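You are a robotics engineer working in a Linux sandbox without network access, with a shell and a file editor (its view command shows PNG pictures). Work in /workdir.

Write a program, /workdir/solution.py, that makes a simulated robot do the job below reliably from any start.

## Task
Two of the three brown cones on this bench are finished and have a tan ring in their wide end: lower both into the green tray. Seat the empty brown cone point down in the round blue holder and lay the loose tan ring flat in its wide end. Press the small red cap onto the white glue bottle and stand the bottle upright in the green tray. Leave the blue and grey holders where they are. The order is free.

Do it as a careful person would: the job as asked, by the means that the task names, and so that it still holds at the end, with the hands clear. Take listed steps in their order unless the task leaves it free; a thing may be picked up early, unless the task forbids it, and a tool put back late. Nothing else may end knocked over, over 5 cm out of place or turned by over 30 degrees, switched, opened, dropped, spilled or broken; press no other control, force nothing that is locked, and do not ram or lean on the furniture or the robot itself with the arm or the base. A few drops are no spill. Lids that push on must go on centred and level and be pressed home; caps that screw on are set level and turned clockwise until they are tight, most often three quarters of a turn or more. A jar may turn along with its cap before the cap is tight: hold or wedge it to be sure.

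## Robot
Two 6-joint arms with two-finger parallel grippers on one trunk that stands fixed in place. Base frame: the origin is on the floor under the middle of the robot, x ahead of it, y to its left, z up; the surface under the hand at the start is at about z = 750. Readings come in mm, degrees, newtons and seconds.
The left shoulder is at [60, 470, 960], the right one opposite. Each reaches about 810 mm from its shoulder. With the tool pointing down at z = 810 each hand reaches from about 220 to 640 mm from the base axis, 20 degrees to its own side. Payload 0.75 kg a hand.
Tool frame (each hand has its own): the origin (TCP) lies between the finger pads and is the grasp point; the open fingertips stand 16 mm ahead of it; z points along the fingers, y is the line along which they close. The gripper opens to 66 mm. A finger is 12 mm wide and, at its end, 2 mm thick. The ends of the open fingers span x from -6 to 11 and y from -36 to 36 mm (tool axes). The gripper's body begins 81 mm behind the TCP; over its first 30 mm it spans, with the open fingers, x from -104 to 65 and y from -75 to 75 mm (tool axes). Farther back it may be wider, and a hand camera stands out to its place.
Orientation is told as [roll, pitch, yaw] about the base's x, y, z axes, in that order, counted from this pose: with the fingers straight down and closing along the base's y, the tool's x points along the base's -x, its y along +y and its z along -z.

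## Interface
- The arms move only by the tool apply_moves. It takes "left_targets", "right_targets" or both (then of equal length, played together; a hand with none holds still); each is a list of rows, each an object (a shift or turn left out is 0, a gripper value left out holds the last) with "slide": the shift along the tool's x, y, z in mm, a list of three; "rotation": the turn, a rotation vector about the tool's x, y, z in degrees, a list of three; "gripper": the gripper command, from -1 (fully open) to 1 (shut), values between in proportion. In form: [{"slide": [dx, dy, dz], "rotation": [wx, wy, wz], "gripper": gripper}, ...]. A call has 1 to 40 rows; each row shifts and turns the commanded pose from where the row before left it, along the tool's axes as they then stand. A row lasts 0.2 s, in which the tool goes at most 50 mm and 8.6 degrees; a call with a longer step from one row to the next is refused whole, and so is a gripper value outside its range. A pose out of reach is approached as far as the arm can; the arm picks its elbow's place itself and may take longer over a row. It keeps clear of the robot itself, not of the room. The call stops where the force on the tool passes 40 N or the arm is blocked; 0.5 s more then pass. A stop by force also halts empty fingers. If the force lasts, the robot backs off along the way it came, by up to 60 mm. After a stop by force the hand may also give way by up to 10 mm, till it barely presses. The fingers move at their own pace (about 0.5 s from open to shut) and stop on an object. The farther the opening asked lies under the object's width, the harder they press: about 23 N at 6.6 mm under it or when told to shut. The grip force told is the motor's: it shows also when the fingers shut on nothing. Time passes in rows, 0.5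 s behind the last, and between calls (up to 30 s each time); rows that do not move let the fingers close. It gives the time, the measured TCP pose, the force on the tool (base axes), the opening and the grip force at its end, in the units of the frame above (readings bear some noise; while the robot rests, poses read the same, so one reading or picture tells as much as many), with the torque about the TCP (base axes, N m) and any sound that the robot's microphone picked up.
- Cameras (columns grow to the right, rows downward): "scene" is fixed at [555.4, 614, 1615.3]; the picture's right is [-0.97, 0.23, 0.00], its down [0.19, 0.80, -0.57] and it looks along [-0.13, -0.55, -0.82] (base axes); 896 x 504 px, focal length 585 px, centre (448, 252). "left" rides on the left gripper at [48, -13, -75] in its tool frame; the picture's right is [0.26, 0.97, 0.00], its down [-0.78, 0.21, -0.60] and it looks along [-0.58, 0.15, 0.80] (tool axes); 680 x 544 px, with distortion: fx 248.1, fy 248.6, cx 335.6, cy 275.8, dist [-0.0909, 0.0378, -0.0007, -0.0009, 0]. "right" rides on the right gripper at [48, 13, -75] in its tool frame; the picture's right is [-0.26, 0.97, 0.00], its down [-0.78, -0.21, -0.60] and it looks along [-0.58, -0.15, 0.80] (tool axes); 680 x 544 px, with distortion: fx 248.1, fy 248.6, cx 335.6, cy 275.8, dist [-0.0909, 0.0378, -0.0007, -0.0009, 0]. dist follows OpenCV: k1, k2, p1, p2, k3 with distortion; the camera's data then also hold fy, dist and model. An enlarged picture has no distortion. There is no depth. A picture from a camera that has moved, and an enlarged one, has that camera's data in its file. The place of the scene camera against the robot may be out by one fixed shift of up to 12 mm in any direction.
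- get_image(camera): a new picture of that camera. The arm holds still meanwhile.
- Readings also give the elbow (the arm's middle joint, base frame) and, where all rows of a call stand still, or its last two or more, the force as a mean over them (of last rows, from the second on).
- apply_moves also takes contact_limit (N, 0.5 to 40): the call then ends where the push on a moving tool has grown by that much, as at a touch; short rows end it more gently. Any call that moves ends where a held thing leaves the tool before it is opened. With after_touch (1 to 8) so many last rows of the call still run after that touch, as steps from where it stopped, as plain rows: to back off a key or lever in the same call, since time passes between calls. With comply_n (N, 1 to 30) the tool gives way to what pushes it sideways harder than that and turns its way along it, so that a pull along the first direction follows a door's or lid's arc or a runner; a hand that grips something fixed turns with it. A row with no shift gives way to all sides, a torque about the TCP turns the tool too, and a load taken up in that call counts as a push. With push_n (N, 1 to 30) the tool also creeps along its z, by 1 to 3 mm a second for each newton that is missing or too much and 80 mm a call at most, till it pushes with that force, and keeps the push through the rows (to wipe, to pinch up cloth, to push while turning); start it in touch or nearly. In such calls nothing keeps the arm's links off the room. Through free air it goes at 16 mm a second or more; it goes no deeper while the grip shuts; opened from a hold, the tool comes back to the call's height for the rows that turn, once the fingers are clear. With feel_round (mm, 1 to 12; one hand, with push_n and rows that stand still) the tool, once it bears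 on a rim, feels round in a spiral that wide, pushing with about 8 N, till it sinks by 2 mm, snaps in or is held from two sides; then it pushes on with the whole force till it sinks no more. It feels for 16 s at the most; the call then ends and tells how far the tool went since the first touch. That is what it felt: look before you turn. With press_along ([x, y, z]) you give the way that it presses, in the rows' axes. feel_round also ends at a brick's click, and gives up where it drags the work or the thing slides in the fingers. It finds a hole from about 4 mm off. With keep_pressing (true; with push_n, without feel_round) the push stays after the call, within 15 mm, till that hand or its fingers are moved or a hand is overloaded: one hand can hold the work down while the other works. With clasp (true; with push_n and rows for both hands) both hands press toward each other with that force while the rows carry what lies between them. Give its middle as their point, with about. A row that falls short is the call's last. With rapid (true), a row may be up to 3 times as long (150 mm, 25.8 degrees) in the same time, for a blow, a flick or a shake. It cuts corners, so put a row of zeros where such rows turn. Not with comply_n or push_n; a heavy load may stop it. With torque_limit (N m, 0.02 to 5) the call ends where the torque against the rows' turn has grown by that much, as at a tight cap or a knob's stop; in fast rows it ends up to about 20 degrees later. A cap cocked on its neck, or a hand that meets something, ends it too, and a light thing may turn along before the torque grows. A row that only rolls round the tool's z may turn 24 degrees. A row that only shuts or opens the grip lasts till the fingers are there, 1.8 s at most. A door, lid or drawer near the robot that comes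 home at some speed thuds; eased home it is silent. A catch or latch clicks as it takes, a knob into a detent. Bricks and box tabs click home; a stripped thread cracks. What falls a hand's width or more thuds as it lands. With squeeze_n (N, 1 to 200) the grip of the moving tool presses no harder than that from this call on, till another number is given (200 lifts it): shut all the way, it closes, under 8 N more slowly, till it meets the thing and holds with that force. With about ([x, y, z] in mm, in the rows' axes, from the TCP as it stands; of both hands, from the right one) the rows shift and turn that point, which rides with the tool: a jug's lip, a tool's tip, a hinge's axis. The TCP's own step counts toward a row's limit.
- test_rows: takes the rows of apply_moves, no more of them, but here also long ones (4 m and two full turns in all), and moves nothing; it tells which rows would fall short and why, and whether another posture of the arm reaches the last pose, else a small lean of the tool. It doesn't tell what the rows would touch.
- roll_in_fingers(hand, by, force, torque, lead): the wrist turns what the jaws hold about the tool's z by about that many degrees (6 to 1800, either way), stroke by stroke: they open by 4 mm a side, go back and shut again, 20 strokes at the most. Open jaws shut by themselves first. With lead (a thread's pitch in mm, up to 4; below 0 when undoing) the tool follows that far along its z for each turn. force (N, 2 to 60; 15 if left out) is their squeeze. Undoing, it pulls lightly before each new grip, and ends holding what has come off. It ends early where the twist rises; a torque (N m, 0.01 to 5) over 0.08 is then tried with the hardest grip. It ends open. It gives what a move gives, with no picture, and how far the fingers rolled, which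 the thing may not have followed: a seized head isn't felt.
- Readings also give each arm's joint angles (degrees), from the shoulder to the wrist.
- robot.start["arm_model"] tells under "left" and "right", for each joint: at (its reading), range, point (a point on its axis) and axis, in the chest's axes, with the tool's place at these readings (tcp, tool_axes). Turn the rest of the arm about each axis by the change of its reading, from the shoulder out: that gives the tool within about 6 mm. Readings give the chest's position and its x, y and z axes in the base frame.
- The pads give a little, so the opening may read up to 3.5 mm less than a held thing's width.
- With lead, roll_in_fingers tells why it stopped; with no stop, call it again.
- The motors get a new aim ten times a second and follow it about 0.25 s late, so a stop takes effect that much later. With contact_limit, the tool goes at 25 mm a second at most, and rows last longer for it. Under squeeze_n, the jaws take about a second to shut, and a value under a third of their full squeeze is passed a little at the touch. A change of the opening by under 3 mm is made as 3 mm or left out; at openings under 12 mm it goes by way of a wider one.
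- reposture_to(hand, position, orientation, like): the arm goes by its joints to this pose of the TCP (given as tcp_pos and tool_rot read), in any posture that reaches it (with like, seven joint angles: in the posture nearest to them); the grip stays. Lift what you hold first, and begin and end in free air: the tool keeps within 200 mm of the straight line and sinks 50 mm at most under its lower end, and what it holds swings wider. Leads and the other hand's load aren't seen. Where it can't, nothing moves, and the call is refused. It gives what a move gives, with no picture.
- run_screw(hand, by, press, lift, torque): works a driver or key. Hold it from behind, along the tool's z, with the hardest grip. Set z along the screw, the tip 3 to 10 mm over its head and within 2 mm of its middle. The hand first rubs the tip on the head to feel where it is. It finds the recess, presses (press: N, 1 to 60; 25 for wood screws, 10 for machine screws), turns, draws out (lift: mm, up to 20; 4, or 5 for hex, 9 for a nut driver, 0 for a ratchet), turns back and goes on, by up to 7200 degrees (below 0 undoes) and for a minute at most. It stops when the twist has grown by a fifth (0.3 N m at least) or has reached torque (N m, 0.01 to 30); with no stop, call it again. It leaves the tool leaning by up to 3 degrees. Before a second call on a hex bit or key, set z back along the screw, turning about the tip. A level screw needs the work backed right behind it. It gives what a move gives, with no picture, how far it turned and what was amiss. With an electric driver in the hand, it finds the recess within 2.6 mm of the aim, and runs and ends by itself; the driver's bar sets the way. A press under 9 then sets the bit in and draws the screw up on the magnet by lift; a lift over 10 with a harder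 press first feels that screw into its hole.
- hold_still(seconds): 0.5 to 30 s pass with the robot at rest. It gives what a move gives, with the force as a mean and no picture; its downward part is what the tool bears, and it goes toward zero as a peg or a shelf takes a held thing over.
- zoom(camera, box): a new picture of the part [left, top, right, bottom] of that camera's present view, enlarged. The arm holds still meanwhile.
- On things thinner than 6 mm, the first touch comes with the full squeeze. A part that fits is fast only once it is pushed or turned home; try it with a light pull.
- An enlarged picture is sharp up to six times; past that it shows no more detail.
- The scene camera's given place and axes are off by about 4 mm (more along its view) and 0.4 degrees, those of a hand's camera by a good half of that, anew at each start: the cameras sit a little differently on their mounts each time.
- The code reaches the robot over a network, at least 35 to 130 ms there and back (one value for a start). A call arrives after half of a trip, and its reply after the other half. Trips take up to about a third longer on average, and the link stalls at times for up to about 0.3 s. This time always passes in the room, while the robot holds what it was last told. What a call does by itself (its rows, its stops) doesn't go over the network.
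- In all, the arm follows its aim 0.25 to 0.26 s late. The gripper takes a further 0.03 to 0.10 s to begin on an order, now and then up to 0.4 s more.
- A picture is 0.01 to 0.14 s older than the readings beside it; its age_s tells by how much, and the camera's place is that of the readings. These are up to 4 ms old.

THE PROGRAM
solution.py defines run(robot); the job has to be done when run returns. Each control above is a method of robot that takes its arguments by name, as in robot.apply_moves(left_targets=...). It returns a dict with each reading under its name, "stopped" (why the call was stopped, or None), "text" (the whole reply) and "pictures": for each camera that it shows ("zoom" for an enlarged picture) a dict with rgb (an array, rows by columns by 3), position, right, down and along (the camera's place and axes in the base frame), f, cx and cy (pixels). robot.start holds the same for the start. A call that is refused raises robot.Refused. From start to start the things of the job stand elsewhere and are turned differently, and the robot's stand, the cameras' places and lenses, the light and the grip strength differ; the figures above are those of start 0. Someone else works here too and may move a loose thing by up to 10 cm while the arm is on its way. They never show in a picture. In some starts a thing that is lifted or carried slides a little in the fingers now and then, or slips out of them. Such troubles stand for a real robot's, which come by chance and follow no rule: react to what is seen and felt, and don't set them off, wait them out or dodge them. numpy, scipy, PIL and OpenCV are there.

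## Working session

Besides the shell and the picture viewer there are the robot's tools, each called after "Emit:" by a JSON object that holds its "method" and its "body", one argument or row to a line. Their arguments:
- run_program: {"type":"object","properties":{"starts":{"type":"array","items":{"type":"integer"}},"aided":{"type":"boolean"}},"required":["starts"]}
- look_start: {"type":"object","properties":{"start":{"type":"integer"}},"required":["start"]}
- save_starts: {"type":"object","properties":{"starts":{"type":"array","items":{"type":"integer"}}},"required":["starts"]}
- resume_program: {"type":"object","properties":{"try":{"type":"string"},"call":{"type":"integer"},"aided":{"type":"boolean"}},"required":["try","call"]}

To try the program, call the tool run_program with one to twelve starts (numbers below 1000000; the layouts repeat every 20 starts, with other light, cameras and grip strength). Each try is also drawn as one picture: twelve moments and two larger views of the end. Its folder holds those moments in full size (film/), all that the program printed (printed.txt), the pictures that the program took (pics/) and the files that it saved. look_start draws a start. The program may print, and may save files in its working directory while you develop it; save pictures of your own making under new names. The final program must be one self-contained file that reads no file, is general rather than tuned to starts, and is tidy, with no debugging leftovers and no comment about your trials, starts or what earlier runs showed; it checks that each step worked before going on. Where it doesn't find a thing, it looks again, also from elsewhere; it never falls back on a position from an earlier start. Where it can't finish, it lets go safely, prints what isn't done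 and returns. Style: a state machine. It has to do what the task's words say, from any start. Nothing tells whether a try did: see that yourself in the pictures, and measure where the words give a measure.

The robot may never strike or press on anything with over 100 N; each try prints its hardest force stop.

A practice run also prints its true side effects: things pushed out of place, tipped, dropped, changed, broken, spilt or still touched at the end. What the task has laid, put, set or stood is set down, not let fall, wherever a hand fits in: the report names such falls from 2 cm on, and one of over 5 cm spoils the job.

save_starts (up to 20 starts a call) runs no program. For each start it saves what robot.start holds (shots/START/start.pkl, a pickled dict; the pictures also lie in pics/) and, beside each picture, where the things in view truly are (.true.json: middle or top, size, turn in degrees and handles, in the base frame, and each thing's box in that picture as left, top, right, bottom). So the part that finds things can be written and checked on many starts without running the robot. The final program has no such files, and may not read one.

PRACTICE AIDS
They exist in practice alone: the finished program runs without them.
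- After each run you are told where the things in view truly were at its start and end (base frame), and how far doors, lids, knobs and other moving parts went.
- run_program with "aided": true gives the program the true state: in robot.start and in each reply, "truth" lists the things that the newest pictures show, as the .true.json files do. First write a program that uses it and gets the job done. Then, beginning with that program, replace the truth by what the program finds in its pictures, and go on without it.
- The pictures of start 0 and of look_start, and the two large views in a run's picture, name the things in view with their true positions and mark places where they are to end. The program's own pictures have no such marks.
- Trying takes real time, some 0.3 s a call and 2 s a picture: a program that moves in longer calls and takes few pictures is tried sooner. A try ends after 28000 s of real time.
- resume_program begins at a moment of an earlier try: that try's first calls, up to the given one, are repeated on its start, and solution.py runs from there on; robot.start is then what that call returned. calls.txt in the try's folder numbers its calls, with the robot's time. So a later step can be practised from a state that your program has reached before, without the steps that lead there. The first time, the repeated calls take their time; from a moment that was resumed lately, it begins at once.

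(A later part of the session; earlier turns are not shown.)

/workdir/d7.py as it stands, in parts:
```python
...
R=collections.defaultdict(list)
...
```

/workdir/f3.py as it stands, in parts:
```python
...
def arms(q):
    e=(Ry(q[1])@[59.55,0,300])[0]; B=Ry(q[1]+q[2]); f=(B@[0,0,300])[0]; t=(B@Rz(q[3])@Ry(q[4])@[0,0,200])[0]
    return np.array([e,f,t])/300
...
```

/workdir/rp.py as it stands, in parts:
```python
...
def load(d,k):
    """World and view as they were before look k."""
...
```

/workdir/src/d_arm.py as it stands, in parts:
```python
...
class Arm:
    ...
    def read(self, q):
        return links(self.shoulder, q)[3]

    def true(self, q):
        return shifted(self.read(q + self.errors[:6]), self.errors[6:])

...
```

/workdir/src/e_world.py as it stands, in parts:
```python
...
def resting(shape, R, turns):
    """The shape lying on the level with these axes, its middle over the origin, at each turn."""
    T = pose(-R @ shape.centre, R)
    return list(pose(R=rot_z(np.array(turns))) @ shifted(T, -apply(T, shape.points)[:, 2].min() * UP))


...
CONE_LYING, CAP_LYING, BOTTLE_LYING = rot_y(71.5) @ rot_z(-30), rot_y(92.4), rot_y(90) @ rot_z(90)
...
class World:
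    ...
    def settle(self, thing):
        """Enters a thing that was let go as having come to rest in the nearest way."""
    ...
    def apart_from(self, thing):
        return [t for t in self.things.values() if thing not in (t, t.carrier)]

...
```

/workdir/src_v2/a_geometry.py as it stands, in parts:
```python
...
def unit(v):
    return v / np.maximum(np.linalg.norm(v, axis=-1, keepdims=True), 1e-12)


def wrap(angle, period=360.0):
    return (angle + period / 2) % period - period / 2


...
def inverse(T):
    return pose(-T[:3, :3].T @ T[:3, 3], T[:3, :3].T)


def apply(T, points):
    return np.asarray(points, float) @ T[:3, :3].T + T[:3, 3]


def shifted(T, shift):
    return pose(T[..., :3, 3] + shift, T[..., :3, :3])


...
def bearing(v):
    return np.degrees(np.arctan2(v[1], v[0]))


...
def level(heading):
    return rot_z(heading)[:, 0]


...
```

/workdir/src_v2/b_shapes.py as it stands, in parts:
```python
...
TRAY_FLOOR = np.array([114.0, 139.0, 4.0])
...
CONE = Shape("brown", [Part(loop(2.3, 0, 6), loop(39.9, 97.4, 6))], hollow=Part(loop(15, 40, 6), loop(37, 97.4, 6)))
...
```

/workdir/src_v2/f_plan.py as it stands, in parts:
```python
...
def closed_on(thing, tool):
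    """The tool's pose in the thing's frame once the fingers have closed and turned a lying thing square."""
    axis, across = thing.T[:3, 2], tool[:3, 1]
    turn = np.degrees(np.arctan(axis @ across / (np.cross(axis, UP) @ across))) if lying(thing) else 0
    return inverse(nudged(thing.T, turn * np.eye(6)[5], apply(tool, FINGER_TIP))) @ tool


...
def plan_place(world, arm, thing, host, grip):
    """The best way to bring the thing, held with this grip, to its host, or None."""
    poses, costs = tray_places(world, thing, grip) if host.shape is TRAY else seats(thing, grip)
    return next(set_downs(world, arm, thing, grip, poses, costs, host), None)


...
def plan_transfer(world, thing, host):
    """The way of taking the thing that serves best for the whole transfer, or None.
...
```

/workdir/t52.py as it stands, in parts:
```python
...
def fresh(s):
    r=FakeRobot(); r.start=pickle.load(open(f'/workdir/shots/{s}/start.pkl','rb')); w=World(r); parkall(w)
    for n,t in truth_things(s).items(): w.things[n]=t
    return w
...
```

```bash
cd /workdir && cat dev_log.py dev_case.py dev_resume.py t30.py ck.py lg.py am.py ed.py build.py; cat dev_fault.py
```

```text
import pickle,time,io
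np.set_printoptions(precision=1,suppress=True,linewidth=200)
_LOG=open('log.txt','w'); _N=[0]; _T0=time.time(); _LAST={}
def L(*a): print(*a,file=_LOG,flush=True)
_SHAPES={k:v for k,v in list(globals().items()) if isinstance(v,Shape)}
for _s in (1,-1): _SHAPES['BLADES%d'%_s]=BLADES[_s]; _SHAPES['KNUCKLES%d'%_s]=KNUCKLES[_s]
def _plain(w,view):
    def ref(b): return None if b is None else ('arm',b.side) if isinstance(b,Arm) else ('thing',b.name)
    def own(o):
        if o is w.scene: return ('scene',)
        for h,a in w.arms.items():
            if o is a.camera: return ('camera',h)
        return ref(o)
    return dict(cov=w.belief.covariance.astype(np.float64),spans=[(own(o),s.start,s.stop) for o,s in w.belief.spans.items()],scene=w.scene.local,
        arms={h:dict(q=a.q,errors=a.errors,opening=a.opening,held=a.held and a.held.name,camera=a.camera.local) for h,a in w.arms.items()},
        things={n:dict(local=t.local,carrier=ref(t.carrier),wit=t.witnesses) for n,t in w.things.items()},
        cam=view.camera.carrier.side if view.camera.carrier else 'scene',meta=view.meta,truth=_LAST.get('truth'))
def _doubt(self,body,other):
    m=(np.linalg.inv(lever(body.middle))@(self.levers(body)-self.levers(other)))[:3]; return np.sqrt(np.linalg.eigvalsh(m@self.covariance@m.T)[-1])
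Belief.doubt=_doubt
_vinit=View.__init__
def _vi(self,picture,*a,**k): _vinit(self,picture,*a,**k); self.meta={k:v for k,v in picture.items() if k!='rgb'}
View.__init__=_vi
_TN={CONE:('finished cone','brown cone'),RING:('tan ring',),CAP:('glue bottle cap',),BOTTLE:('glue bottle',),TRAY:('green packing tray',),BLUE_HOLDER:('cone holder',),GREY_HOLDER:('cone holder',)}
def _err(t):
    c=[x for x in _LAST.get('truth') or [] if x['name'] in _TN[t.shape] and 'centre' in x]
    if not c: return ''
    x=min(c,key=lambda x:np.linalg.norm(t.middle-x['centre'])); return ' e%s t%d/%d'%(np.round(t.middle-x['centre']).astype(int),tilt(t.T),x['tilt'])
_look=World.look
def _lk(w,view,wanted=None):
    _N[0]+=1; st=_plain(w,view); pickle.dump(st,open('s%03d.pkl'%_N[0],'wb')); cv2.imwrite('s%03d.png'%_N[0],view.rgb[...,::-1])
    t0=time.time(); r=_look(w,view,wanted); job=_LAST['job']
    L(' look %d %s %.1fs'%(_N[0],st['cam'],time.time()-t0),' | '.join('%s %.1f %.2f%s'%(n[:4],t.seen,t.quality,_err(t) if t in (job.thing,job.host) else '') for n,t in w.things.items() if t.seen>0.1 or t in (job.thing,job.host)),'MOVED' if r else '',[t.name for t in r] or '')
    a=view.camera.carrier
    if a and job.thing: L('     errors',a.errors,'in tool',apply(inverse(a.T),job.thing.middle),'axis',(a.T[:3,:3].T@job.thing.T[:3,2]*100).round(),'doubt %.1f'%w.belief.doubt(job.thing,job.host if a.held else a))
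    im=(255*(view.rgb/255.)**0.7).astype(np.uint8); al=list(w.things.values())+view.blinds
    for t in list(w.things.values())+[b for b in view.blinds if b.name=='finger' and b.carrier is a]:
        if not view.covers(t): continue
        o=Outline(view,t,al)
        if o.count<1: continue
        off,ww=o.measure(4)
        for uv,d,k in zip(o.uv,off,ww):
            x,y=np.round(uv).astype(int); im[max(y,0):y+2,max(x,0):x+2]=(0,255,0) if k>0.4 and abs(d)<1.5 else (255,0,255)
    cv2.imwrite('a%03d.jpg'%_N[0],im[...,::-1])
    return r
World.look=_lk
_find=World.find
def _fd(w,view,name,near=None):
    t0=time.time(); r=_find(w,view,name,near); t=w.things.get(name)
    L('  find',name,r,'%.1fs'%(time.time()-t0),*(('%.2f'%t.trust,t.middle,_err(t)) if r else ())); return r
World.find=_fd
_fs=World.follow_slide
def _fsl(w,view,t):
    T=t.local; _fs(w,view,t)
    if t.local is not T: L('  SLIDE',apply(t.local,t.centre)-apply(T,t.centre),difference(t.local,T)[3:])
World.follow_slide=_fsl
class _Rob:
    def __init__(s,r): s._r=r; s.start=r.start; s.Refused=r.Refused; s.n=0
    def __getattr__(s,k):
        f=getattr(s._r,k)
        def g(**a):
            r=f(**a); s.n+=1
            if 'truth' in r and r.get('pictures'): _LAST['truth']=r['truth']
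            if 't' in r: _LAST['t']=r['t']
            if k in('apply_moves','reposture_to'):
                tx=r['text']
                odd=[l for l in tx.split('\n') if not l.startswith(('t:','left_','right_','chest','left joints allow','right joints allow'))]
                if r['stopped'] or odd: L('   !!',s.n,k,r['stopped'],' / '.join(odd)[:300],r.get('heard'))
            return r
        return g
_note=Arm.note
def _nt(a,reply): _note(a,reply); a.reply=reply
Arm.note=_nt
_move=Arm.move
def _mv(a,T,pace=20,tolerance=np.inf):
    n=a.robot.n; r=_move(a,T,pace,tolerance); L('   move %s calls %d..%d miss %.1f'%(T[:3,3],n+1,a.robot.n,r),difference(a.T,T),'F',np.array(a.reply[a.side+'_force'])); return r
Arm.move=_mv
_probe=Arm.probe
def _pb(a,T):
    r=_probe(a,T); L('   probe call %d short %.1f'%(a.robot.n,r),difference(a.T,T),'F',np.array(a.reply[a.side+'_force'])); return r
Arm.probe=_pb
_grip=Arm.grip
def _gp(a,o,*k): _grip(a,o,*k); L('   grip',o,'->',a.opening,a.reply[a.side+'_gripper_force'])
Arm.grip=_gp
_press=Arm.press
def _pr(a,T,*x,**k):
    send=a.send
    def sd(*y,**z): send(*y,**z); L('    press',a.robot.n,difference(a.T,T),'cmd',a.command-a.q,'F',np.array(a.reply[a.side+'_force']),a.opening)
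    a.send=sd
    try: return _press(a,T,*x,**k)
    finally: del a.send
Arm.press=_pr
def _wrap(name):
    f=getattr(Job,name)
    def g(self):
        L('==',name,self.thing and self.thing.name,'call',self.world.robot.n,'t',_LAST.get('t'),'real %d'%(time.time()-_T0))
        try: r=f(self)
        except Trouble as e: L('TROUBLE',e); raise
        way=self.pick if name=='choose' and r==self.approach else self.place if name=='carry' else None
        if way: L('   way',self.thing.name,self.arm.side,'%.1f'%way.cost,way.q.round())
        return r
    g.__name__=name; setattr(Job,name,g)
for _n in 'survey choose approach centre grip carry lower thread press release check recover finish put_back nudge give_up review'.split():
    if hasattr(Job,_n): _wrap(_n)
def run(robot):
    job=Job(_Rob(robot)); _LAST['job']=job; job.run()

RESUME=('/workdir/runs/025_start72',51,list(KINDS),"w.sounds.append('snap')")


def run(robot):
    import json
    d,k,handled,extra=RESUME
    st=pickle.load(open(f'{d}/s{k:03d}.pkl','rb'))
    rob=_Rob(robot); start=dict(robot.start); start['pictures']={}
    for c in ('scene','left','right'):
        p=json.load(open(f'{d}/pics/000_{c}.json')); p['rgb']=np.ascontiguousarray(cv2.imread(f'{d}/pics/000_{c}.png')[...,::-1]); start['pictures'][c]=p
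    rob.start=start; job=Job(rob); _LAST['job']=job; w=job.world; w.scene.local=st['scene']; job.calibrated=True
    for h,a in w.arms.items():
        x=st['arms'][h]; a.errors=x['errors']; a.T=a.true(a.q); a.camera.local=x['camera']
    for n,x in st['things'].items():
        t=w.things[n]=Thing(n,KINDS[n].shape,x['local']); t.witnesses=dict(x['wit']); t.handled=n in handled; t.tan_seen=[float(n!='empty cone')]
    def ref(r): return None if r is None else w.scene if r[0]=='scene' else w.arms[r[1]].camera if r[0]=='camera' else w.arms[r[1]] if r[0]=='arm' else w.things[r[1]]
    for n,x in st['things'].items(): w.things[n].carrier=ref(x['carrier'])
    w.belief.covariance=st['cov']; w.belief.spans={ref(o):slice(a,b) for o,a,b in st['spans']}
    exec(extra); job.run()
# offline chain: fall -> (relay)* -> place
from rp import *
import re
name=sys.argv[1]; hostn={'bottle':'tray','cap':'bottle','empty cone':'blue holder','ring':'empty cone'}.get(name,'tray')
rng=np.random.default_rng(int(sys.argv[3]) if len(sys.argv)>3 else 1); res=[]; t0=time.time(); worst=0
def parkall(w):
    for a in w.arms.values():
        a.held=None; a.q=solutions(a.shoulder,pose(a.shoulder + 265 * level(-60 * a.outward) + 90 * UP, aim(-60 * a.outward, 85)))[0]; a.T=a.true(a.q); a.opening=66
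def chain(w,t,host):
    global worst
    for n in range(4):
        t1=time.time(); way=plan_transfer(w,t,host); worst=max(worst,time.time()-t1)
        if not way: return '.' if n==0 else 'x'
        tool=t.T@way.pose; g=closed_on(t,tool)
        if plan_place(w,way.arm,t,host,g): return str(n)
        t.local,t.carrier=inverse(g),way.arm; a=way.arm; a.held=t; a.q=a.nearest(tool,way.q); a.T=a.true(a.q); lay=t.T
        t1=time.time(); r=plan_relay(w,a,host,lay,a.T); worst=max(worst,time.time()-t1)
        parkall(w); t.carrier=None
        if r is None: return 'r'
        t.local=r.pose; w.settle(t)
    return 'l'
for d in sorted(glob.glob('/workdir/runs/020*'))[:int(sys.argv[2])]:
    txt=open(d+'/log.txt').read(); m=re.search('== carry '+name,txt)
    if not m: continue
    k=int(re.search(r' look (\d+) ',txt[m.start():])[1]); w,v,st=load(d,k); t=w.things[name]; host=w.things[hostn]; a0=t.middle.copy()
    w.overview=load(d,1)[1]; parkall(w)
    cloud=cKDTree(np.vstack([apply(o.T,o.shape.cloud) for o in w.apart_from(t)])); edge=w.things['blue holder'].position[0]-50
    line=''; n=0
    while n<6:
        p=a0+(host.position-a0)*rng.random()+rng.normal(size=3)*(35 if n%2 else 130 if t.shape is CONE else 60); rest=KINDS[name].fallen[rng.integers(24)]
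        t.carrier=None; t.local=shifted(rest,[p[0],p[1],750]); 
        if cloud.query(apply(t.T,t.shape.cloud))[0].min()<3 or p[0]<edge+15 or p[0]>edge+400 or w.holder_of(t): continue
        w.put(t); it=w.in_tray(t); h=bearing(t.T[:3,2]); c=chain(w,t,host); n+=1
        res.append((it,c.isdigit(),c=='0')); line+=('T' if it else 'B')+c+('' if c.isdigit() else '(%d,%d,%d)'%(p[0],p[1],h))+' '
    print(d[-7:],line,flush=True)
r=np.array(res); print(name,"bench",r[~r[:,0],1:].mean(0),'tray',r[r[:,0],1:].mean(0),r[:,0].mean(),'time',time.time()-t0,'worst',worst)
"""judge runs from the last truth in the logs is not possible unaided; print digest of troubles per start"""
import sys,glob,re
for d in sorted(glob.glob('/workdir/runs/'+sys.argv[1]+'_*'),key=lambda d:int(d.split('start')[1])):
    try: L=open(d+'/log.txt').read().split('\n')
    except OSError: continue
    ev=[]; state=''
    for n,l in enumerate(L,1):
        if l.startswith('=='): state=' '.join(l.split(' call')[0].split()[1:])
        if l.startswith('TROUBLE'): ev.append('%d T[%s] %s'%(n,state,l[8:60]))
        elif 'SLIDE' in l:
            v=[float(x) for x in re.findall(r'-?\d+\.?\d*',l)]
            if sum(x*x for x in v[:3])>36: ev.append('%d slide[%s] %s'%(n,state,v))
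        elif ' find ' in l and 'True' in l and n>12: ev.append('%d re[%s] %s'%(n,state,re.sub(r'True \S+','',l.strip()[5:]).replace('  ',' ')))
        elif 'pop' in l: ev.append('%d POP'%n)
        elif ' move ' in l and float(re.search(r'miss (\S+)',l).group(1))>4.5: ev.append('%d miss[%s] %s'%(n,state,l[l.index('calls'):][:60]))
    print(d.split('_')[-1],'looks',len(glob.glob(d+'/s*.pkl')))
    for e in ev[:14]: print('    ',e)
import sys,glob,re
d=glob.glob(f'/workdir/runs/{int(sys.argv[1]):03d}_start{sys.argv[2]}')[0]
ls=open(d+'/log.txt').read().split('\n')
if len(sys.argv)==3:
    for k,l in enumerate(ls):
        if re.match(r'(== (survey|approach|put_back|finish|give_up|nudge)|TROUBLE|  SLIDE|   !!|  find .* True)',l) and k>11: print(k,l[:170])
else:
    for k in range(int(sys.argv[3]),min(len(ls),int(sys.argv[4]))):
        l=ls[k]
        if len(sys.argv)>5 and re.match(sys.argv[5],l): continue
        print(k,re.sub(r' +',' ',l)[:230])
import sys,glob
from mont import mont
d=glob.glob(f'/workdir/runs/{int(sys.argv[1]):03d}_start{sys.argv[2]}')[0]; ks=[int(k) for k in sys.argv[5:]]
fs=[f'{d}/a{k:03d}.jpg' for k in ks] or sorted(glob.glob(d+'/a*.jpg'))
from PIL import Image, ImageDraw
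ims=[Image.open(f) for f in fs]; cols=int(sys.argv[3]); sc=float(sys.argv[4]); w,h=int(680*sc),int(430*sc)
W=Image.new('RGB',(w*cols,h*((len(ims)+cols-1)//cols)))
for k,(f,i) in enumerate(zip(fs,ims)):
    i=i.crop((0,0,680,430)) if i.width==680 else i.crop((50,0,847,504))
    i=i.resize((w,h),Image.LANCZOS); ImageDraw.Draw(i).text((3,3),f[-7:-4],fill=(255,255,0)); W.paste(i,((k%cols)*w,(k//cols)*h))
W.save('/workdir/pics/m.png')
def sub(f,a,b,n=1):
    f='/workdir/'+f; s=open(f).read(); assert s.count(a)==n,(f,a,s.count(a)); open(f,'w').write(s.replace(a,b))
def cut(f,a,b,new):
    f='/workdir/'+f; s=open(f).read(); i=s.index(a); j=s.index(b,i) if b else len(s); open(f,'w').write(s[:i]+new+s[j:])
import sys,glob,ast
dev=sys.argv[1:] 
src='\n\n\n'.join(open(f).read().strip('\n') for f in sorted(glob.glob('/workdir/src/[a-y]_*.py')))
src=src.rstrip('\n')+'\n'
if dev:
    src="import os\nos.environ['OPENBLAS_NUM_THREADS']='1'\n"+src+'\n'+open('/workdir/watchdog.txt').read().replace('LIMIT',dev[0])+''.join(open(f).read() for f in dev[1:])
ast.parse(src); open('/workdir/solution.py','w').write(src); print(len(src.split('\n')),'lines')


import os
_START=int(re.search(r'start(\d+)',os.getcwd())[1])
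# start number -> (thing, when); tens digit picks the case
_CASES={0:('cap','aim'),1:('cap','lift'),2:('ring','lift'),3:('ring','hover'),4:('first cone','mid'),5:('empty cone','mid'),6:('bottle','lift'),7:('bottle','hover'),8:('empty cone','askew'),9:('ring','off'),10:('cap','hover'),11:('empty cone','lift'),12:('cap','mid'),13:('ring','mid'),14:('bottle','mid'),15:('empty cone','hover'),16:('first cone','tray'),17:('second cone','tray'),18:('first cone','far'),19:('empty cone','far'),20:('bottle','tray'),21:('second cone','far')}
_CASE=_CASES.get((_START-1000)//20) if _START>=1000 else None
_DONE=[]
def _drop(job):
    _DONE.append(1); L('FAULT',_CASE); job.arm.grip(KINDS[job.thing.name].opening); job.arm.grip(0); raise Trouble('stopped: slipped (injected)')
def _due(job,when): return _CASE==(job.thing.name,when) and not _DONE
def _inject(name,before):
    f=getattr(Job,name)
    def g(self): before(self); return f(self)
    g.__name__=name; setattr(Job,name,g)
def _carry(job):
    if _due(job,'lift'): _drop(job)
    if _due(job,'mid'):
        a=job.arm; spots=[job.thing.middle*[1,1,0]+r*level(h) for r in (70,100,130) for h in range(0,360,30)]
        spots=[s for s in spots if s[0]>370]
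        cloud=np.vstack([apply(t.T,t.shape.cloud) for t in job.things.values() if job.thing not in (t,t.carrier)])
        a.move(shifted(a.T,(930-a.T[2,3])*UP))
        if job.thing.shape is BOTTLE and _START%2: spots=[job.host.position*[1,1,0]+[x,y,0] for x in (-60,-30) for y in (-60,0,60)]
        for s in sorted(spots,key=lambda s:-min(np.linalg.norm(cloud[:,:2]-s[:2],axis=1).min(),90)+0.05*np.linalg.norm(s[:2]-job.thing.middle[:2])):
            h=bearing(s-a.shoulder)+(_START*37)%90-45; dip={CONE:85,RING:70}.get(job.thing.shape,30)
            T=pose(s+900*UP,aim(h,dip)); q,c=postures(a,np.array([[T,shifted(T,-60*UP)]]))
            if c[0]<np.inf: break
        travel(job.world,a,q[0,0])
        a.move(shifted(a.T,(800-apply(job.thing.T,job.thing.shape.points)[:,2].min())*UP))
        _drop(job)
    if _due(job,'tray') or _due(job,'far'):
        a=job.arm; rng=np.random.default_rng(_START); tray=job.things['tray']
        cloud=np.vstack([apply(t.T,t.shape.cloud) for t in job.things.values() if job.thing not in (t,t.carrier)])
        for _ in range(3000):
            s=apply(tray.T,[rng.uniform(-70,70),rng.uniform(-90,90),0]) if _CASE[1]=='tray' else np.array([rng.uniform(450,680),a.outward*rng.uniform(250,470),750])
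            if np.linalg.norm(cloud[:,:2]-s[:2],axis=1).min()<(55 if _CASE[1]=='tray' else 80): continue
            R=aim(bearing(s-a.shoulder)+rng.uniform(-50,50),rng.uniform(30,70))@rot_z(rng.uniform(-100,100))
            T=pose(s+125*UP,R); q,c=postures(a,np.array([[shifted(T,50*UP),T]]))
            if c[0]<8 and Obstacles(job.world,a,carried=job.thing).room(a.hand(),T)>10: break
        travel(job.world,a,q[0,0]); a.move(T); _drop(job)
def _lower(job):
    if _due(job,'hover'): _drop(job)
    if _due(job,'askew'): _DONE.append(1); job.place=job.place._replace(pose=shifted(job.place.pose,7*UP)@pose(R=rot_z(30-wrap(bearing(job.place.pose[:3,0]),60))))
    if _due(job,'off'): _DONE.append(1); job.place=job.place._replace(pose=shifted(job.place.pose,(5,7,9,12,16)[_START%5]*level(_START*77)+(2+_START%5)*UP))
_inject('carry',_carry); _inject('lower',_lower)
if _CASE==('cap','aim'):
    _pb0=Arm.probe
    def _pb1(a,T):
        if not _DONE:
            _DONE.append(1); L('FAULT aim'); d=4.5*unit((a.held.position-a.camera.position)*[1,1,0])@rot_z(90*(_START%4))
            a.move(shifted(a.T,d),8,1.0); T=shifted(T,d)
        return _pb0(a,T)
    Arm.probe=_pb1
if _CASE:
    _first={'cap':['first cone','second cone','cap'],'bottle':['first cone','second cone','cap','bottle'],'ring':['first cone','empty cone','ring'],'empty cone':['first cone','empty cone'],'first cone':['first cone'],'second cone':['first cone','second cone']}[_CASE[0]]
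    _choose=Job.choose
    def _ch(self):
        for n in STEPS:
            if n not in _first: self.attempts[n]=99
        return _choose(self)
    _ch.__name__='choose'; Job.choose=_ch
```

```bash
cd /workdir && cat t49.py rp.py | head -80; for r in 021 024 025 028 029 031; do echo "-- $r"; timeout 100 python t49.py $r 2>&1 | cut -c1-170; done
```

```text
from rp import *
import re
for d in sorted(glob.glob('/workdir/runs/0*_start*')):
    s=int(d.split('start')[1])
    if s>=1000 or not os.path.exists(d+'/log.txt') or int(d.split('/')[-1][:3])<int(sys.argv[1]): continue
    Ls=open(d+'/log.txt').read().split('\n'); state=''
    for i,l in enumerate(Ls):
        if l.startswith('=='): state=' '.join(l.split(' call')[0].split()[1:])
        if l.startswith('TROUBLE') and ('left the tool' in l or 'do not hold' in l) and 'recover' not in state:
            name=state.split(' ',1)[1]; out=''
            try:
                k0=int(re.search(r'look (\d+)',[x for x in Ls[:i] if x.startswith(' look')][-1])[1])
                w,v,st=load(d,k0); t0=w.things[name]
                st=pickle.load(open(f'{d}/s{k0+1:03d}.pkl','rb')); t=t0.at(st['things'][name]['local'])
                f=[x for x in Ls[i:] if x.startswith('  find '+name+' True')]
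                p=np.array(re.search(r'\[(.*?)\]',f[0])[1].split(),float)
                out='from %s (axis %s) -> %s  %.0f mm; picked at %s tilt %d'%(t.middle[:2].round(),t.T[:3,2].round(1),p.round(),np.linalg.norm((p-t.middle)[:2]),t0.middle.round(),tilt(t0.T))
            except Exception as e: out=repr(e)
            print(d[-12:],state,'|',re.search(r'row \d+',l)[0] if 'row' in l else '',out)
from lib import *
import types,copy
class FakeRobot:
    Refused=Exception
    def __init__(s): s.start=pickle.load(open('/workdir/shots/0/start.pkl','rb'))
_W={}
def whites(d):
    if d not in _W:
        _W[d]={c:bench_colour(np.ascontiguousarray(cv2.imread(f'{d}/pics/000_{c}.png')[...,::-1])) for c in ('scene','left','right')}
    return _W[d]
_BASE=[]
def load(d,k):
    """World and view as they were before look k."""
    st=pickle.load(open(f'{d}/s{k:03d}.pkl','rb'))
    if not _BASE: _BASE.append(FakeRobot())
    w=World.__new__(World); w.robot=_BASE[0]; w.belief=Belief(); w.things={}; w.sounds=[]; w.viewpoints=set()
    w.arms={h:Arm(w.robot,h,Belief(),w.sounds) for h in ('left','right')}
    w.scene=Body(st['scene']); w.white=whites(d)
    for h,a in w.arms.items():
        x=st['arms'][h]; a.belief=w.belief; a.q=x['q']; a.errors=x['errors']; a.opening=x['opening']; a.T=a.true(a.q); a.camera.local=x['camera']
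    for n,x in st['things'].items():
        t=w.things[n]=Thing(n,KINDS[n].shape,x['local']); t.witnesses=dict(x.get('wit') or {}) or x.get('wit') or {'a':x.get('trust',0),'b':x.get('trust',0)}
    def ref(r): return None if r is None else w.scene if r[0]=='scene' else w.arms[r[1]].camera if r[0]=='camera' else w.arms[r[1]] if r[0]=='arm' else w.things[r[1]]
    for n,x in st['things'].items(): w.things[n].carrier=ref(x['carrier'])
    for h,a in w.arms.items(): a.held=w.things.get(st['arms'][h]['held'])
    w.belief.covariance=st['cov']; w.belief.spans={ref(o):slice(a,b) for o,a,b in st['spans']}
    pic=dict(st['meta']); pic['rgb']=np.ascontiguousarray(cv2.imread(f'{d}/s{k:03d}.png')[...,::-1])
    return w,w.view(st['cam'],pic),st
TN={'brown':('finished cone','brown cone'),'tan':('tan ring',),'red':('glue bottle cap',),'white':('glue bottle',),'green':('green packing tray',),'blue':('cone holder',),'grey':('cone holder',)}
def errors(w,st):
    """error of each thing against the truth, less the common offset"""
    e={}
    for n,t in w.things.items():
        c=[x for x in st['truth'] or [] if x['name'] in TN[t.shape.colour] and 'centre' in x]
        if c:
            x=min(c,key=lambda x:np.linalg.norm(t.middle-x['centre'])); e[n]=t.middle-x['centre']
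    if not e: return e
    good=[v for v in e.values() if np.linalg.norm(v)<25]
    m=np.median(good,axis=0) if good else 0
    return {n:v-m for n,v in e.items()}
def looks(pattern):
    for d in sorted(sum((glob.glob('/workdir/runs/'+p) for p in pattern.split(',')),[])):
        for f in sorted(glob.glob(d+'/s[0-9]*.pkl')): yield d,int(f[-7:-4])
def advance(w,d,k):
    """The view of look k, with the arms moved on but the belief kept."""
    st=pickle.load(open(f'{d}/s{k:03d}.pkl','rb'))
    for h,a in w.arms.items():
        x=st['arms'][h]; a.take_pose(a.read(x['q']),x['q']); a.opening=x['opening']
    pic=dict(st['meta']); pic['rgb']=np.ascontiguousarray(cv2.imread(f'{d}/s{k:03d}.png')[...,::-1])
    return w.view(st['cam'],pic),st
-- 021
/022_start33 carry second cone | row 5 from [ 590. -320.] (axis [-0.7  0.7  0.3]) -> [ 691. -429.  768.]  149 mm; picked at [ 452. -351.  862.] tilt 0
/022_start33 grip second cone | row 7 IndexError('list index out of range')
/028_start87 carry ring | row 14 from [407.  19.] (axis [0. 0. 1.]) -> [415.  16. 847.]  9 mm; picked at [484. 229. 798.] tilt 0
029_start100 carry ring | row 13 from [406. 241.] (axis [0. 0. 1.]) -> [407. 242. 847.]  2 mm; picked at [376. 378. 800.] tilt 0
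/029_start94 carry second cone | row 19 from [447. -54.] (axis [-0.9  0.2  0.3]) -> [462.  88. 803.]  142 mm; picked at [ 389. -174.  860.] tilt 0
/029_start98 carry first cone | row 23 from [571. -59.] (axis [-0.9  0.2  0.3]) -> [669.  -8. 772.]  110 mm; picked at [376.  51. 860.] tilt 0
030_start100 carry first cone | row 39 from [557. 156.] (axis [0.5 0.8 0.3]) -> [536.  90. 772.]  70 mm; picked at [405. 241. 860.] tilt 0
/030_start12 carry first cone | row 6 from [595. 112.] (axis [0.2 0.9 0.3]) -> [507.  87. 771.]  92 mm; picked at [354. 168. 860.] tilt 0
/030_start12 carry first cone | row 26 from [495.  73.] (axis [ 0.2 -0.9  0.3]) -> [474.  98. 772.]  33 mm; picked at [508.  84. 831.] tilt 70
/030_start94 carry first cone | row 18 from [542.  38.] (axis [0.  0.9 0.3]) -> [618. -84. 771.]  144 mm; picked at [347. 166. 860.] tilt 0
/030_start94 grip first cone | row 6 IndexError('list index out of range')
/030_start98 lower first cone | row 6 from [566. -60.] (axis [-0.9  0.2  0.3]) -> [633. -52. 772.]  67 mm; picked at [567. -61. 843.] tilt 71
/030_start98 carry second cone | row 22 from [ 548. -144.] (axis [-0.7  0.7  0.3]) -> [ 674. -180.  771.]  131 mm; picked at [ 423. -288.  864.] tilt 0
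/030_start98 carry second cone | row 18 from [ 560. -149.] (axis [0.7 0.7 0.3]) -> [ 544. -175.  771.]  31 mm; picked at [ 679. -186.  836.] tilt 71
/031_start12 carry ring | row 9 from [353. 168.] (axis [0. 0. 1.]) -> [354. 168. 848.]  1 mm; picked at [347. 271. 798.] tilt 0
/031_start46 carry second cone | row 18 from [ 544. -142.] (axis [-0.8  0.5  0.3]) -> [550.  35. 771.]  177 mm; picked at [ 441. -264.  862.] tilt 0
/031_start46 carry second cone |  from [548.  40.] (axis [-0.9 -0.2  0.3]) -> [626.  17. 772.]  82 mm; picked at [551.  36. 772.] tilt 71
-- 024
/028_start87 carry ring | row 14 from [407.  19.] (axis [0. 0. 1.]) -> [415.  16. 847.]  9 mm; picked at [484. 229. 798.] tilt 0
029_start100 carry ring | row 13 from [406. 241.] (axis [0. 0. 1.]) -> [407. 242. 847.]  2 mm; picked at [376. 378. 800.] tilt 0
/029_start94 carry second cone | row 19 from [447. -54.] (axis [-0.9  0.2  0.3]) -> [462.  88. 803.]  142 mm; picked at [ 389. -174.  860.] tilt 0
/029_start98 carry first cone | row 23 from [571. -59.] (axis [-0.9  0.2  0.3]) -> [669.  -8. 772.]  110 mm; picked at [376.  51. 860.] tilt 0
030_start100 carry first cone | row 39 from [557. 156.] (axis [0.5 0.8 0.3]) -> [536.  90. 772.]  70 mm; picked at [405. 241. 860.] tilt 0
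/030_start12 carry first cone | row 6 from [595. 112.] (axis [0.2 0.9 0.3]) -> [507.  87. 771.]  92 mm; picked at [354. 168. 860.] tilt 0
/030_start12 carry first cone | row 26 from [495.  73.] (axis [ 0.2 -0.9  0.3]) -> [474.  98. 772.]  33 mm; picked at [508.  84. 831.] tilt 70
/030_start94 carry first cone | row 18 from [542.  38.] (axis [0.  0.9 0.3]) -> [618. -84. 771.]  144 mm; picked at [347. 166. 860.] tilt 0
/030_start94 grip first cone | row 6 IndexError('list index out of range')
/030_start98 lower first cone | row 6 from [566. -60.] (axis [-0.9  0.2  0.3]) -> [633. -52. 772.]  67 mm; picked at [567. -61. 843.] tilt 71
/030_start98 carry second cone | row 22 from [ 548. -144.] (axis [-0.7  0.7  0.3]) -> [ 674. -180.  771.]  131 mm; picked at [ 423. -288.  864.] tilt 0
/030_start98 carry second cone | row 18 from [ 560. -149.] (axis [0.7 0.7 0.3]) -> [ 544. -175.  771.]  31 mm; picked at [ 679. -186.  836.] tilt 71
/031_start12 carry ring | row 9 from [353. 168.] (axis [0. 0. 1.]) -> [354. 168. 848.]  1 mm; picked at [347. 271. 798.] tilt 0
/031_start46 carry second cone | row 18 from [ 544. -142.] (axis [-0.8  0.5  0.3]) -> [550.  35. 771.]  177 mm; picked at [ 441. -264.  862.] tilt 0
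/031_start46 carry second cone |  from [548.  40.] (axis [-0.9 -0.2  0.3]) -> [626.  17. 772.]  82 mm; picked at [551.  36. 772.] tilt 71
-- 025
/028_start87 carry ring | row 14 from [407.  19.] (axis [0. 0. 1.]) -> [415.  16. 847.]  9 mm; picked at [484. 229. 798.] tilt 0
029_start100 carry ring | row 13 from [406. 241.] (axis [0. 0. 1.]) -> [407. 242. 847.]  2 mm; picked at [376. 378. 800.] tilt 0
/029_start94 carry second cone | row 19 from [447. -54.] (axis [-0.9  0.2  0.3]) -> [462.  88. 803.]  142 mm; picked at [ 389. -174.  860.] tilt 0
/029_start98 carry first cone | row 23 from [571. -59.] (axis [-0.9  0.2  0.3]) -> [669.  -8. 772.]  110 mm; picked at [376.  51. 860.] tilt 0
030_start100 carry first cone | row 39 from [557. 156.] (axis [0.5 0.8 0.3]) -> [536.  90. 772.]  70 mm; picked at [405. 241. 860.] tilt 0
/030_start12 carry first cone | row 6 from [595. 112.] (axis [0.2 0.9 0.3]) -> [507.  87. 771.]  92 mm; picked at [354. 168. 860.] tilt 0
/030_start12 carry first cone | row 26 from [495.  73.] (axis [ 0.2 -0.9  0.3]) -> [474.  98. 772.]  33 mm; picked at [508.  84. 831.] tilt 70
/030_start94 carry first cone | row 18 from [542.  38.] (axis [0.  0.9 0.3]) -> [618. -84. 771.]  144 mm; picked at [347. 166. 860.] tilt 0
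/030_start94 grip first cone | row 6 IndexError('list index out of range')
/030_start98 lower first cone | row 6 from [566. -60.] (axis [-0.9  0.2  0.3]) -> [633. -52. 772.]  67 mm; picked at [567. -61. 843.] tilt 71
/030_start98 carry second cone | row 22 from [ 548. -144.] (axis [-0.7  0.7  0.3]) -> [ 674. -180.  771.]  131 mm; picked at [ 423. -288.  864.] tilt 0
/030_start98 carry second cone | row 18 from [ 560. -149.] (axis [0.7 0.7 0.3]) -> [ 544. -175.  771.]  31 mm; picked at [ 679. -186.  836.] tilt 71
/031_start12 carry ring | row 9 from [353. 168.] (axis [0. 0. 1.]) -> [354. 168. 848.]  1 mm; picked at [347. 271. 798.] tilt 0
/031_start46 carry second cone | row 18 from [ 544. -142.] (axis [-0.8  0.5  0.3]) -> [550.  35. 771.]  177 mm; picked at [ 441. -264.  862.] tilt 0
/031_start46 carry second cone |  from [548.  40.] (axis [-0.9 -0.2  0.3]) -> [626.  17. 772.]  82 mm; picked at [551.  36. 772.] tilt 71
-- 028
/028_start87 carry ring | row 14 from [407.  19.] (axis [0. 0. 1.]) -> [415.  16. 847.]  9 mm; picked at [484. 229. 798.] tilt 0
029_start100 carry ring | row 13 from [406. 241.] (axis [0. 0. 1.]) -> [407. 242. 847.]  2 mm; picked at [376. 378. 800.] tilt 0
/029_start94 carry second cone | row 19 from [447. -54.] (axis [-0.9  0.2  0.3]) -> [462.  88. 803.]  142 mm; picked at [ 389. -174.  860.] tilt 0
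/029_start98 carry first cone | row 23 from [571. -59.] (axis [-0.9  0.2  0.3]) -> [669.  -8. 772.]  110 mm; picked at [376.  51. 860.] tilt 0
030_start100 carry first cone | row 39 from [557. 156.] (axis [0.5 0.8 0.3]) -> [536.  90. 772.]  70 mm; picked at [405. 241. 860.] tilt 0
/030_start12 carry first cone | row 6 from [595. 112.] (axis [0.2 0.9 0.3]) -> [507.  87. 771.]  92 mm; picked at [354. 168. 860.] tilt 0
/030_start12 carry first cone | row 26 from [495.  73.] (axis [ 0.2 -0.9  0.3]) -> [474.  98. 772.]  33 mm; picked at [508.  84. 831.] tilt 70
/030_start94 carry first cone | row 18 from [542.  38.] (axis [0.  0.9 0.3]) -> [618. -84. 771.]  144 mm; picked at [347. 166. 860.] tilt 0
/030_start94 grip first cone | row 6 IndexError('list index out of range')
/030_start98 lower first cone | row 6 from [566. -60.] (axis [-0.9  0.2  0.3]) -> [633. -52. 772.]  67 mm; picked at [567. -61. 843.] tilt 71
/030_start98 carry second cone | row 22 from [ 548. -144.] (axis [-0.7  0.7  0.3]) -> [ 674. -180.  771.]  131 mm; picked at [ 423. -288.  864.] tilt 0
/030_start98 carry second cone | row 18 from [ 560. -149.] (axis [0.7 0.7 0.3]) -> [ 544. -175.  771.]  31 mm; picked at [ 679. -186.  836.] tilt 71
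/031_start12 carry ring | row 9 from [353. 168.] (axis [0. 0. 1.]) -> [354. 168. 848.]  1 mm; picked at [347. 271. 798.] tilt 0
/031_start46 carry second cone | row 18 from [ 544. -142.] (axis [-0.8  0.5  0.3]) -> [550.  35. 771.]  177 mm; picked at [ 441. -264.  862.] tilt 0
/031_start46 carry second cone |  from [548.  40.] (axis [-0.9 -0.2  0.3]) -> [626.  17. 772.]  82 mm; picked at [551.  36. 772.] tilt 71
-- 029
029_start100 carry ring | row 13 from [406. 241.] (axis [0. 0. 1.]) -> [407. 242. 847.]  2 mm; picked at [376. 378. 800.] tilt 0
/029_start94 carry second cone | row 19 from [447. -54.] (axis [-0.9  0.2  0.3]) -> [462.  88. 803.]  142 mm; picked at [ 389. -174.  860.] tilt 0
/029_start98 carry first cone | row 23 from [571. -59.] (axis [-0.9  0.2  0.3]) -> [669.  -8. 772.]  110 mm; picked at [376.  51. 860.] tilt 0
030_start100 carry first cone | row 39 from [557. 156.] (axis [0.5 0.8 0.3]) -> [536.  90. 772.]  70 mm; picked at [405. 241. 860.] tilt 0
/030_start12 carry first cone | row 6 from [595. 112.] (axis [0.2 0.9 0.3]) -> [507.  87. 771.]  92 mm; picked at [354. 168. 860.] tilt 0
/030_start12 carry first cone | row 26 from [495.  73.] (axis [ 0.2 -0.9  0.3]) -> [474.  98. 772.]  33 mm; picked at [508.  84. 831.] tilt 70
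/030_start94 carry first cone | row 18 from [542.  38.] (axis [0.  0.9 0.3]) -> [618. -84. 771.]  144 mm; picked at [347. 166. 860.] tilt 0
/030_start94 grip first cone | row 6 IndexError('list index out of range')
/030_start98 lower first cone | row 6 from [566. -60.] (axis [-0.9  0.2  0.3]) -> [633. -52. 772.]  67 mm; picked at [567. -61. 843.] tilt 71
/030_start98 carry second cone | row 22 from [ 548. -144.] (axis [-0.7  0.7  0.3]) -> [ 674. -180.  771.]  131 mm; picked at [ 423. -288.  864.] tilt 0
/030_start98 carry second cone | row 18 from [ 560. -149.] (axis [0.7 0.7 0.3]) -> [ 544. -175.  771.]  31 mm; picked at [ 679. -186.  836.] tilt 71
/031_start12 carry ring | row 9 from [353. 168.] (axis [0. 0. 1.]) -> [354. 168. 848.]  1 mm; picked at [347. 271. 798.] tilt 0
/031_start46 carry second cone | row 18 from [ 544. -142.] (axis [-0.8  0.5  0.3]) -> [550.  35. 771.]  177 mm; picked at [ 441. -264.  862.] tilt 0
/031_start46 carry second cone |  from [548.  40.] (axis [-0.9 -0.2  0.3]) -> [626.  17. 772.]  82 mm; picked at [551.  36. 772.] tilt 71
-- 031
/031_start12 carry ring | row 9 from [353. 168.] (axis [0. 0. 1.]) -> [354. 168. 848.]  1 mm; picked at [347. 271. 798.] tilt 0
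/031_start46 carry second cone | row 18 from [ 544. -142.] (axis [-0.8  0.5  0.3]) -> [550.  35. 771.]  177 mm; picked at [ 441. -264.  862.] tilt 0
/031_start46 carry second cone |  from [548.  40.] (axis [-0.9 -0.2  0.3]) -> [626.  17. 772.]  82 mm; picked at [551.  36. 772.] tilt 71
```

```bash
cd /workdir && cat lib.py t52.py; ls -d runs/020* | wc -l; ls -d runs/028* runs/029* | wc -l; python - <<'E'
import json,glob
for s in range(20):
    t=json.load(open(f'/workdir/shots/{s}/pics/000_scene.true.json'))
    t=t['things'] if isinstance(t,dict) else t
    print(s,[(x['name'][:10],[round(v) for v in x.get('centre',x.get('top',[0]))][:2],round(x.get('turn',0))) for x in t if 'tray' in x['name'] or 'holder' in x['name']])
E
```

```text
import os
os.environ['OPENBLAS_NUM_THREADS']='1'; os.environ['OMP_NUM_THREADS']='1'
import glob,json,pickle,time,sys
for _f in sorted(glob.glob('/workdir/src/[a-y]_*.py')):
    exec(compile(open(_f).read(),_f,'exec'))
np.set_printoptions(precision=2,suppress=True,linewidth=190)
def loadpic(p):
    c=json.load(open(p+'.json')); c['rgb']=np.ascontiguousarray(cv2.imread(p+'.png')[...,::-1]); return c
def draw(view,things,others=(),s=1):
    im=cv2.resize((255*(view.rgb/255.)**0.7).astype(np.uint8),None,fx=s,fy=s,interpolation=cv2.INTER_CUBIC)
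    for t in things:
        o=Outline(view,t,list(things)+list(others)+view.blinds)
        if o.count<1: continue
        off,w=o.measure(4)
        for uv,d,ww in zip(o.uv,off,w):
            col=(0,255,0) if ww>0.4 and abs(d)<1.5 else (255,0,255)
            x,y=np.round((uv+0.5)*s-0.5).astype(int); im[max(y,0):y+2,max(x,0):x+2]=col
    return im
def truth_things(s):
    th={}
    for c in ['scene','left','right']:
        for t in json.load(open(f'/workdir/shots/{s%20}/pics/000_{c}.true.json'))['things']:
            th[(t['name'],tuple(t.get('centre',t.get('top'))))]=t
    out={}; by=[t['top'][1] for t in th.values() if t['name']=='blue cone holder'][0]
    for t in th.values():
        if 'centre' not in t: continue
        n={'finished cone':('cone',CONE),'brown cone':('empty cone',CONE),'green packing tray':('tray',TRAY),'tan ring':('ring',RING),'glue bottle':('bottle',BOTTLE),'glue bottle cap':('cap',CAP)}.get(t['name'])
        if n is None: continue
        T=pose([*t['centre'][:2],t['foot_top_z'][0]],rot_z(t['yaw'])); name=n[0]
        if name=='cone':
            h='blue' if t['centre'][1]==by else 'grey'; name='first cone' if h=='blue' else 'second cone'
            out[h+' holder']=Thing(h+' holder',BLUE_HOLDER if h=='blue' else GREY_HOLDER,pose([*t['centre'][:2],750]))
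        out[name]=Thing(name,n[1],T)
    return out
def tile(ims,cols,path,scale=1):
    if scale!=1: ims=[cv2.resize(i,None,fx=scale,fy=scale,interpolation=cv2.INTER_AREA) for i in ims]
    h=max(i.shape[0] for i in ims);w=max(i.shape[1] for i in ims)
    W=np.zeros((h*((len(ims)+cols-1)//cols),w*cols,3),np.uint8)
    for k,i in enumerate(ims): W[(k//cols)*h:(k//cols)*h+i.shape[0],(k%cols)*w:(k%cols)*w+i.shape[1]]=i
    cv2.imwrite(path,W[...,::-1])
"""ideal execution of the 20 layouts: plan costs"""
from rp import *
import multiprocessing as mp
def parkall(w):
    for a in w.arms.values():
        a.held=None; a.q=solutions(a.shoulder,pose(a.shoulder + 265 * level(-60 * a.outward) + 90 * UP, aim(-60 * a.outward, 85)))[0]; a.T=a.true(a.q); a.opening=66
def fresh(s):
    r=FakeRobot(); r.start=pickle.load(open(f'/workdir/shots/{s}/start.pkl','rb')); w=World(r); parkall(w)
    for n,t in truth_things(s).items(): w.things[n]=t
    return w
def one(s):
    w=fresh(s); out=[]; t0=time.time(); todo=['first cone','second cone','cap','bottle','empty cone']
    while todo:
        opts=[]
        for name in todo:
            if name=='bottle' and 'cap' in todo or name=='empty cone' and 'first cone' in todo: continue
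            way=plan_transfer(w,w.things[name],w.things[STEPS[name]])
            if way:
                opts.append((way.cost,name,way))
                if way.cost<COMFORTABLE: break
        if not opts: out.append(('STUCK',0,0,0,0,0)); break
        _,name,way=min(opts); todo.remove(name); t=w.things[name]; host=w.things[STEPS[name]]
        if name=='cap': w.perch(t); continue
        g=closed_on(t,t.T@way.pose); p=plan_place(w,way.arm,t,host,g)
        T=host.T@p.pose; tips=apply(T@g,box((0,9),(-34,34),(16.3,)))[:,2].min()-754
        if name!='bottle': out.append((name,way.cost,np.degrees(np.arcsin(-g[2,2])),np.degrees(np.arcsin(-(T@g)[2,2])),apply(T,CONE_CENTROID*UP)[2]-754,tips))
        t.local=T; w.settle(t)
    return s,out,time.time()-t0
if __name__=='__main__':
    with mp.Pool(2) as p: R=p.map(one,range(20))
    for s,o,t in R: print(s,' | '.join('%s %.1f dip %.0f>%.0f h%.0f tips %.0f'%(n[:3],*x) for n,*x in o),'%.0fs'%t)
12
24
0 [('green pack', [620, 93], 0), ('blue cone ', [405, 243], 0), ('green pack', [620, 93], 0), ('cone holde', [450, -97], 0), ('cone holde', [405, 243], 0)]
1 [('green pack', [570, -2], 0), ('blue cone ', [355, 148], 0), ('green pack', [570, -2], 0), ('cone holde', [400, -192], 0), ('cone holde', [355, 148], 0)]
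2 [('green pack', [590, -100], 0), ('blue cone ', [375, 50], 0), ('green pack', [590, -100], 0), ('cone holde', [375, 50], 0), ('cone holde', [420, -290], 0)]
3 [('green pack', [620, -134], 0), ('blue cone ', [405, 16], 0), ('green pack', [620, -134], 0), ('cone holde', [450, -324], 0), ('cone holde', [405, 16], 0)]
4 [('green pack', [649, -215], 0), ('blue cone ', [405, -87], 0), ('green pack', [649, -215], 0), ('cone holde', [405, -87], 0)]
5 [('green pack', [629, -96], 0), ('blue cone ', [405, 17], 0), ('green pack', [629, -96], 0), ('cone holde', [405, 17], 0), ('cone holde', [450, -323], 0)]
6 [('green pack', [620, -53], 0), ('blue cone ', [405, 82], 0), ('green pack', [620, -53], 0), ('cone holde', [405, 82], 0), ('cone holde', [450, -258], 0)]
7 [('green pack', [620, -127], 0), ('blue cone ', [405, 23], 0), ('green pack', [620, -127], 0), ('cone holde', [450, -317], 0), ('cone holde', [405, 23], 0)]
8 [('green pack', [620, -65], 0), ('blue cone ', [405, 85], 0), ('green pack', [620, -65], 0), ('cone holde', [405, 85], 0), ('cone holde', [450, -255], 0)]
9 [('green pack', [620, -92], 0), ('blue cone ', [405, 58], 0), ('green pack', [620, -92], 0), ('cone holde', [450, -282], 0), ('cone holde', [405, 58], 0)]
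10 [('green pack', [570, 14], 0), ('blue cone ', [355, 164], 0), ('green pack', [570, 14], 0), ('cone holde', [400, -176], 0), ('cone holde', [355, 164], 0)]
11 [('green pack', [570, -3], 0), ('blue cone ', [355, 147], 0), ('green pack', [570, -3], 0), ('cone holde', [355, 147], 0), ('cone holde', [400, -193], 0)]
12 [('green pack', [570, 18], 0), ('blue cone ', [355, 168], 0), ('green pack', [570, 18], 0), ('cone holde', [400, -172], 0), ('cone holde', [355, 168], 0)]
13 [('green pack', [667, -147], 0), ('blue cone ', [405, -9], 0), ('green pack', [667, -147], 0), ('cone holde', [405, -9], 0), ('cone holde', [450, -349], 0)]
14 [('green pack', [570, 17], 0), ('blue cone ', [355, 167], 0), ('green pack', [570, 17], 0), ('cone holde', [355, 167], 0), ('cone holde', [400, -173], 0)]
15 [('green pack', [620, -101], 0), ('blue cone ', [405, 49], 0), ('green pack', [620, -101], 0), ('cone holde', [405, 49], 0), ('cone holde', [450, -291], 0)]
16 [('green pack', [620, -102], 0), ('blue cone ', [405, 48], 0), ('green pack', [620, -102], 0), ('cone holde', [450, -292], 0), ('cone holde', [405, 48], 0)]
17 [('green pack', [570, 16], 0), ('blue cone ', [355, 166], 0), ('green pack', [570, 16], 0), ('cone holde', [400, -174], 0), ('cone holde', [355, 166], 0)]
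18 [('green pack', [589, -100], 0), ('blue cone ', [374, 50], 0), ('green pack', [589, -100], 0), ('cone holde', [374, 50], 0), ('cone holde', [419, -290], 0)]
19 [('green pack', [620, -85], 0), ('blue cone ', [405, 65], 0), ('green pack', [620, -85], 0), ('cone holde', [405, 65], 0), ('cone holde', [450, -275], 0)]
```

```bash
cd /workdir && cat > t53.py <<'E'
"""coverage of cones that came to rest in the tray, often against a wall"""
from t52 import *
def cases(s,n=12):
    rng=np.random.default_rng(s); w=fresh(s); tray=w.things['tray']; t=w.things['second cone']; t.handled=True
    if s%2:
        f=w.things['first cone']; way=plan_transfer(w,f,tray); p=plan_place(w,way.arm,f,tray,closed_on(f,f.T@way.pose)); f.local=tray.T@p.pose; w.settle(f)
    cloud=cKDTree(np.vstack([apply(o.T,o.shape.cloud) for o in w.apart_from(t) if o is not tray])); k=0
    def over(T): return (np.abs(apply(inverse(tray.T)@T,CONE.points))[:,:2]-TRAY_FLOOR[:2]-1).max()
    while k<n:
        p=tray.position+[rng.normal()*60-35,rng.normal()*70,4]; h=rng.uniform(0,360); mode=rng.random()
        if mode<0.25: h=rng.integers(4)*90+rng.choice([-20.1,20.1])
        T=shifted(resting(CONE,CONE_LYING,[h])[0],p)
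        if over(T)>40: continue
        d=unit((tray.position-p)*[1,1,0])
        for _ in range(60):
            if over(T)<=0: break
            T=shifted(T,d)
        if over(T)>0: continue
        if mode<0.55:
            d=level(round(h/90)*90+90*np.sign(wrap(h,90))*-1) if mode<0.25 else level(rng.uniform(0,360))
            for m in range(70):
                if over(shifted(T,d))>0: break
                T=shifted(T,d)
            else: continue
        if cloud.query(apply(T,CONE.cloud))[0].min()<3: continue
        t.carrier=None; t.local=T; k+=1
        yield w,t,tray,-over(T)
def one(s):
    out=[]
    for w,t,tray,gap in cases(s):
        way=plan_transfer(w,t,tray); out.append((s,gap,*(t.middle-tray.position)[:2],bearing(t.T[:3,2]),way.cost if way else np.inf,min(np.linalg.norm((t.middle-a.shoulder)[:2]) for a in w.arms.values())))
    return out
def report(R):
    c=R[:,5]; wall=R[:,1]<3
    for n,m in (('all',c==c),('wall',wall),('free',~wall),('near<640',R[:,6]<640),('640-700',(R[:,6]>=640)&(R[:,6]<700)),('far',R[:,6]>=700)):
        print(n,m.sum(),'<40: %.2f  <100: %.2f  any: %.2f'%tuple((c[m]<x).mean() for x in (40,100,1e9)))
if __name__=='__main__':
    if len(sys.argv)>1: exec(open(sys.argv[1]).read())
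    t0=time.time()
    with mp.Pool(2) as p: R=np.array(sum(p.map(one,range(20)),[]))
    report(R); np.save('cov.npy',R); print(time.time()-t0)
E
timeout 560 python t53.py
```

```text
multiprocessing.pool.RemoteTraceback: 
"""
Traceback (most recent call last):
  File "/workdir/t53.py", line 30, in one
    for w,t,tray,gap in cases(s):
                        ~~~~~^^^
  File "/workdir/t53.py", line 6, in cases
    f=w.things['first cone']; way=plan_transfer(w,f,tray); p=plan_place(w,way.arm,f,tray,closed_on(f,f.T@way.pose)); f.local=tray.T@p.pose; w.settle(f)
                                                                          ^^^^^^^
AttributeError: 'NoneType' object has no attribute 'arm'
"""

The above exception was the direct cause of the following exception:

Traceback (most recent call last):
  File "/workdir/t53.py", line 40, in <module>
    with mp.Pool(2) as p: R=np.array(sum(p.map(one,range(20)),[]))
                                         ~~~~~^^^^^^^^^^^^^^^
AttributeError: 'NoneType' object has no attribute 'arm'
```

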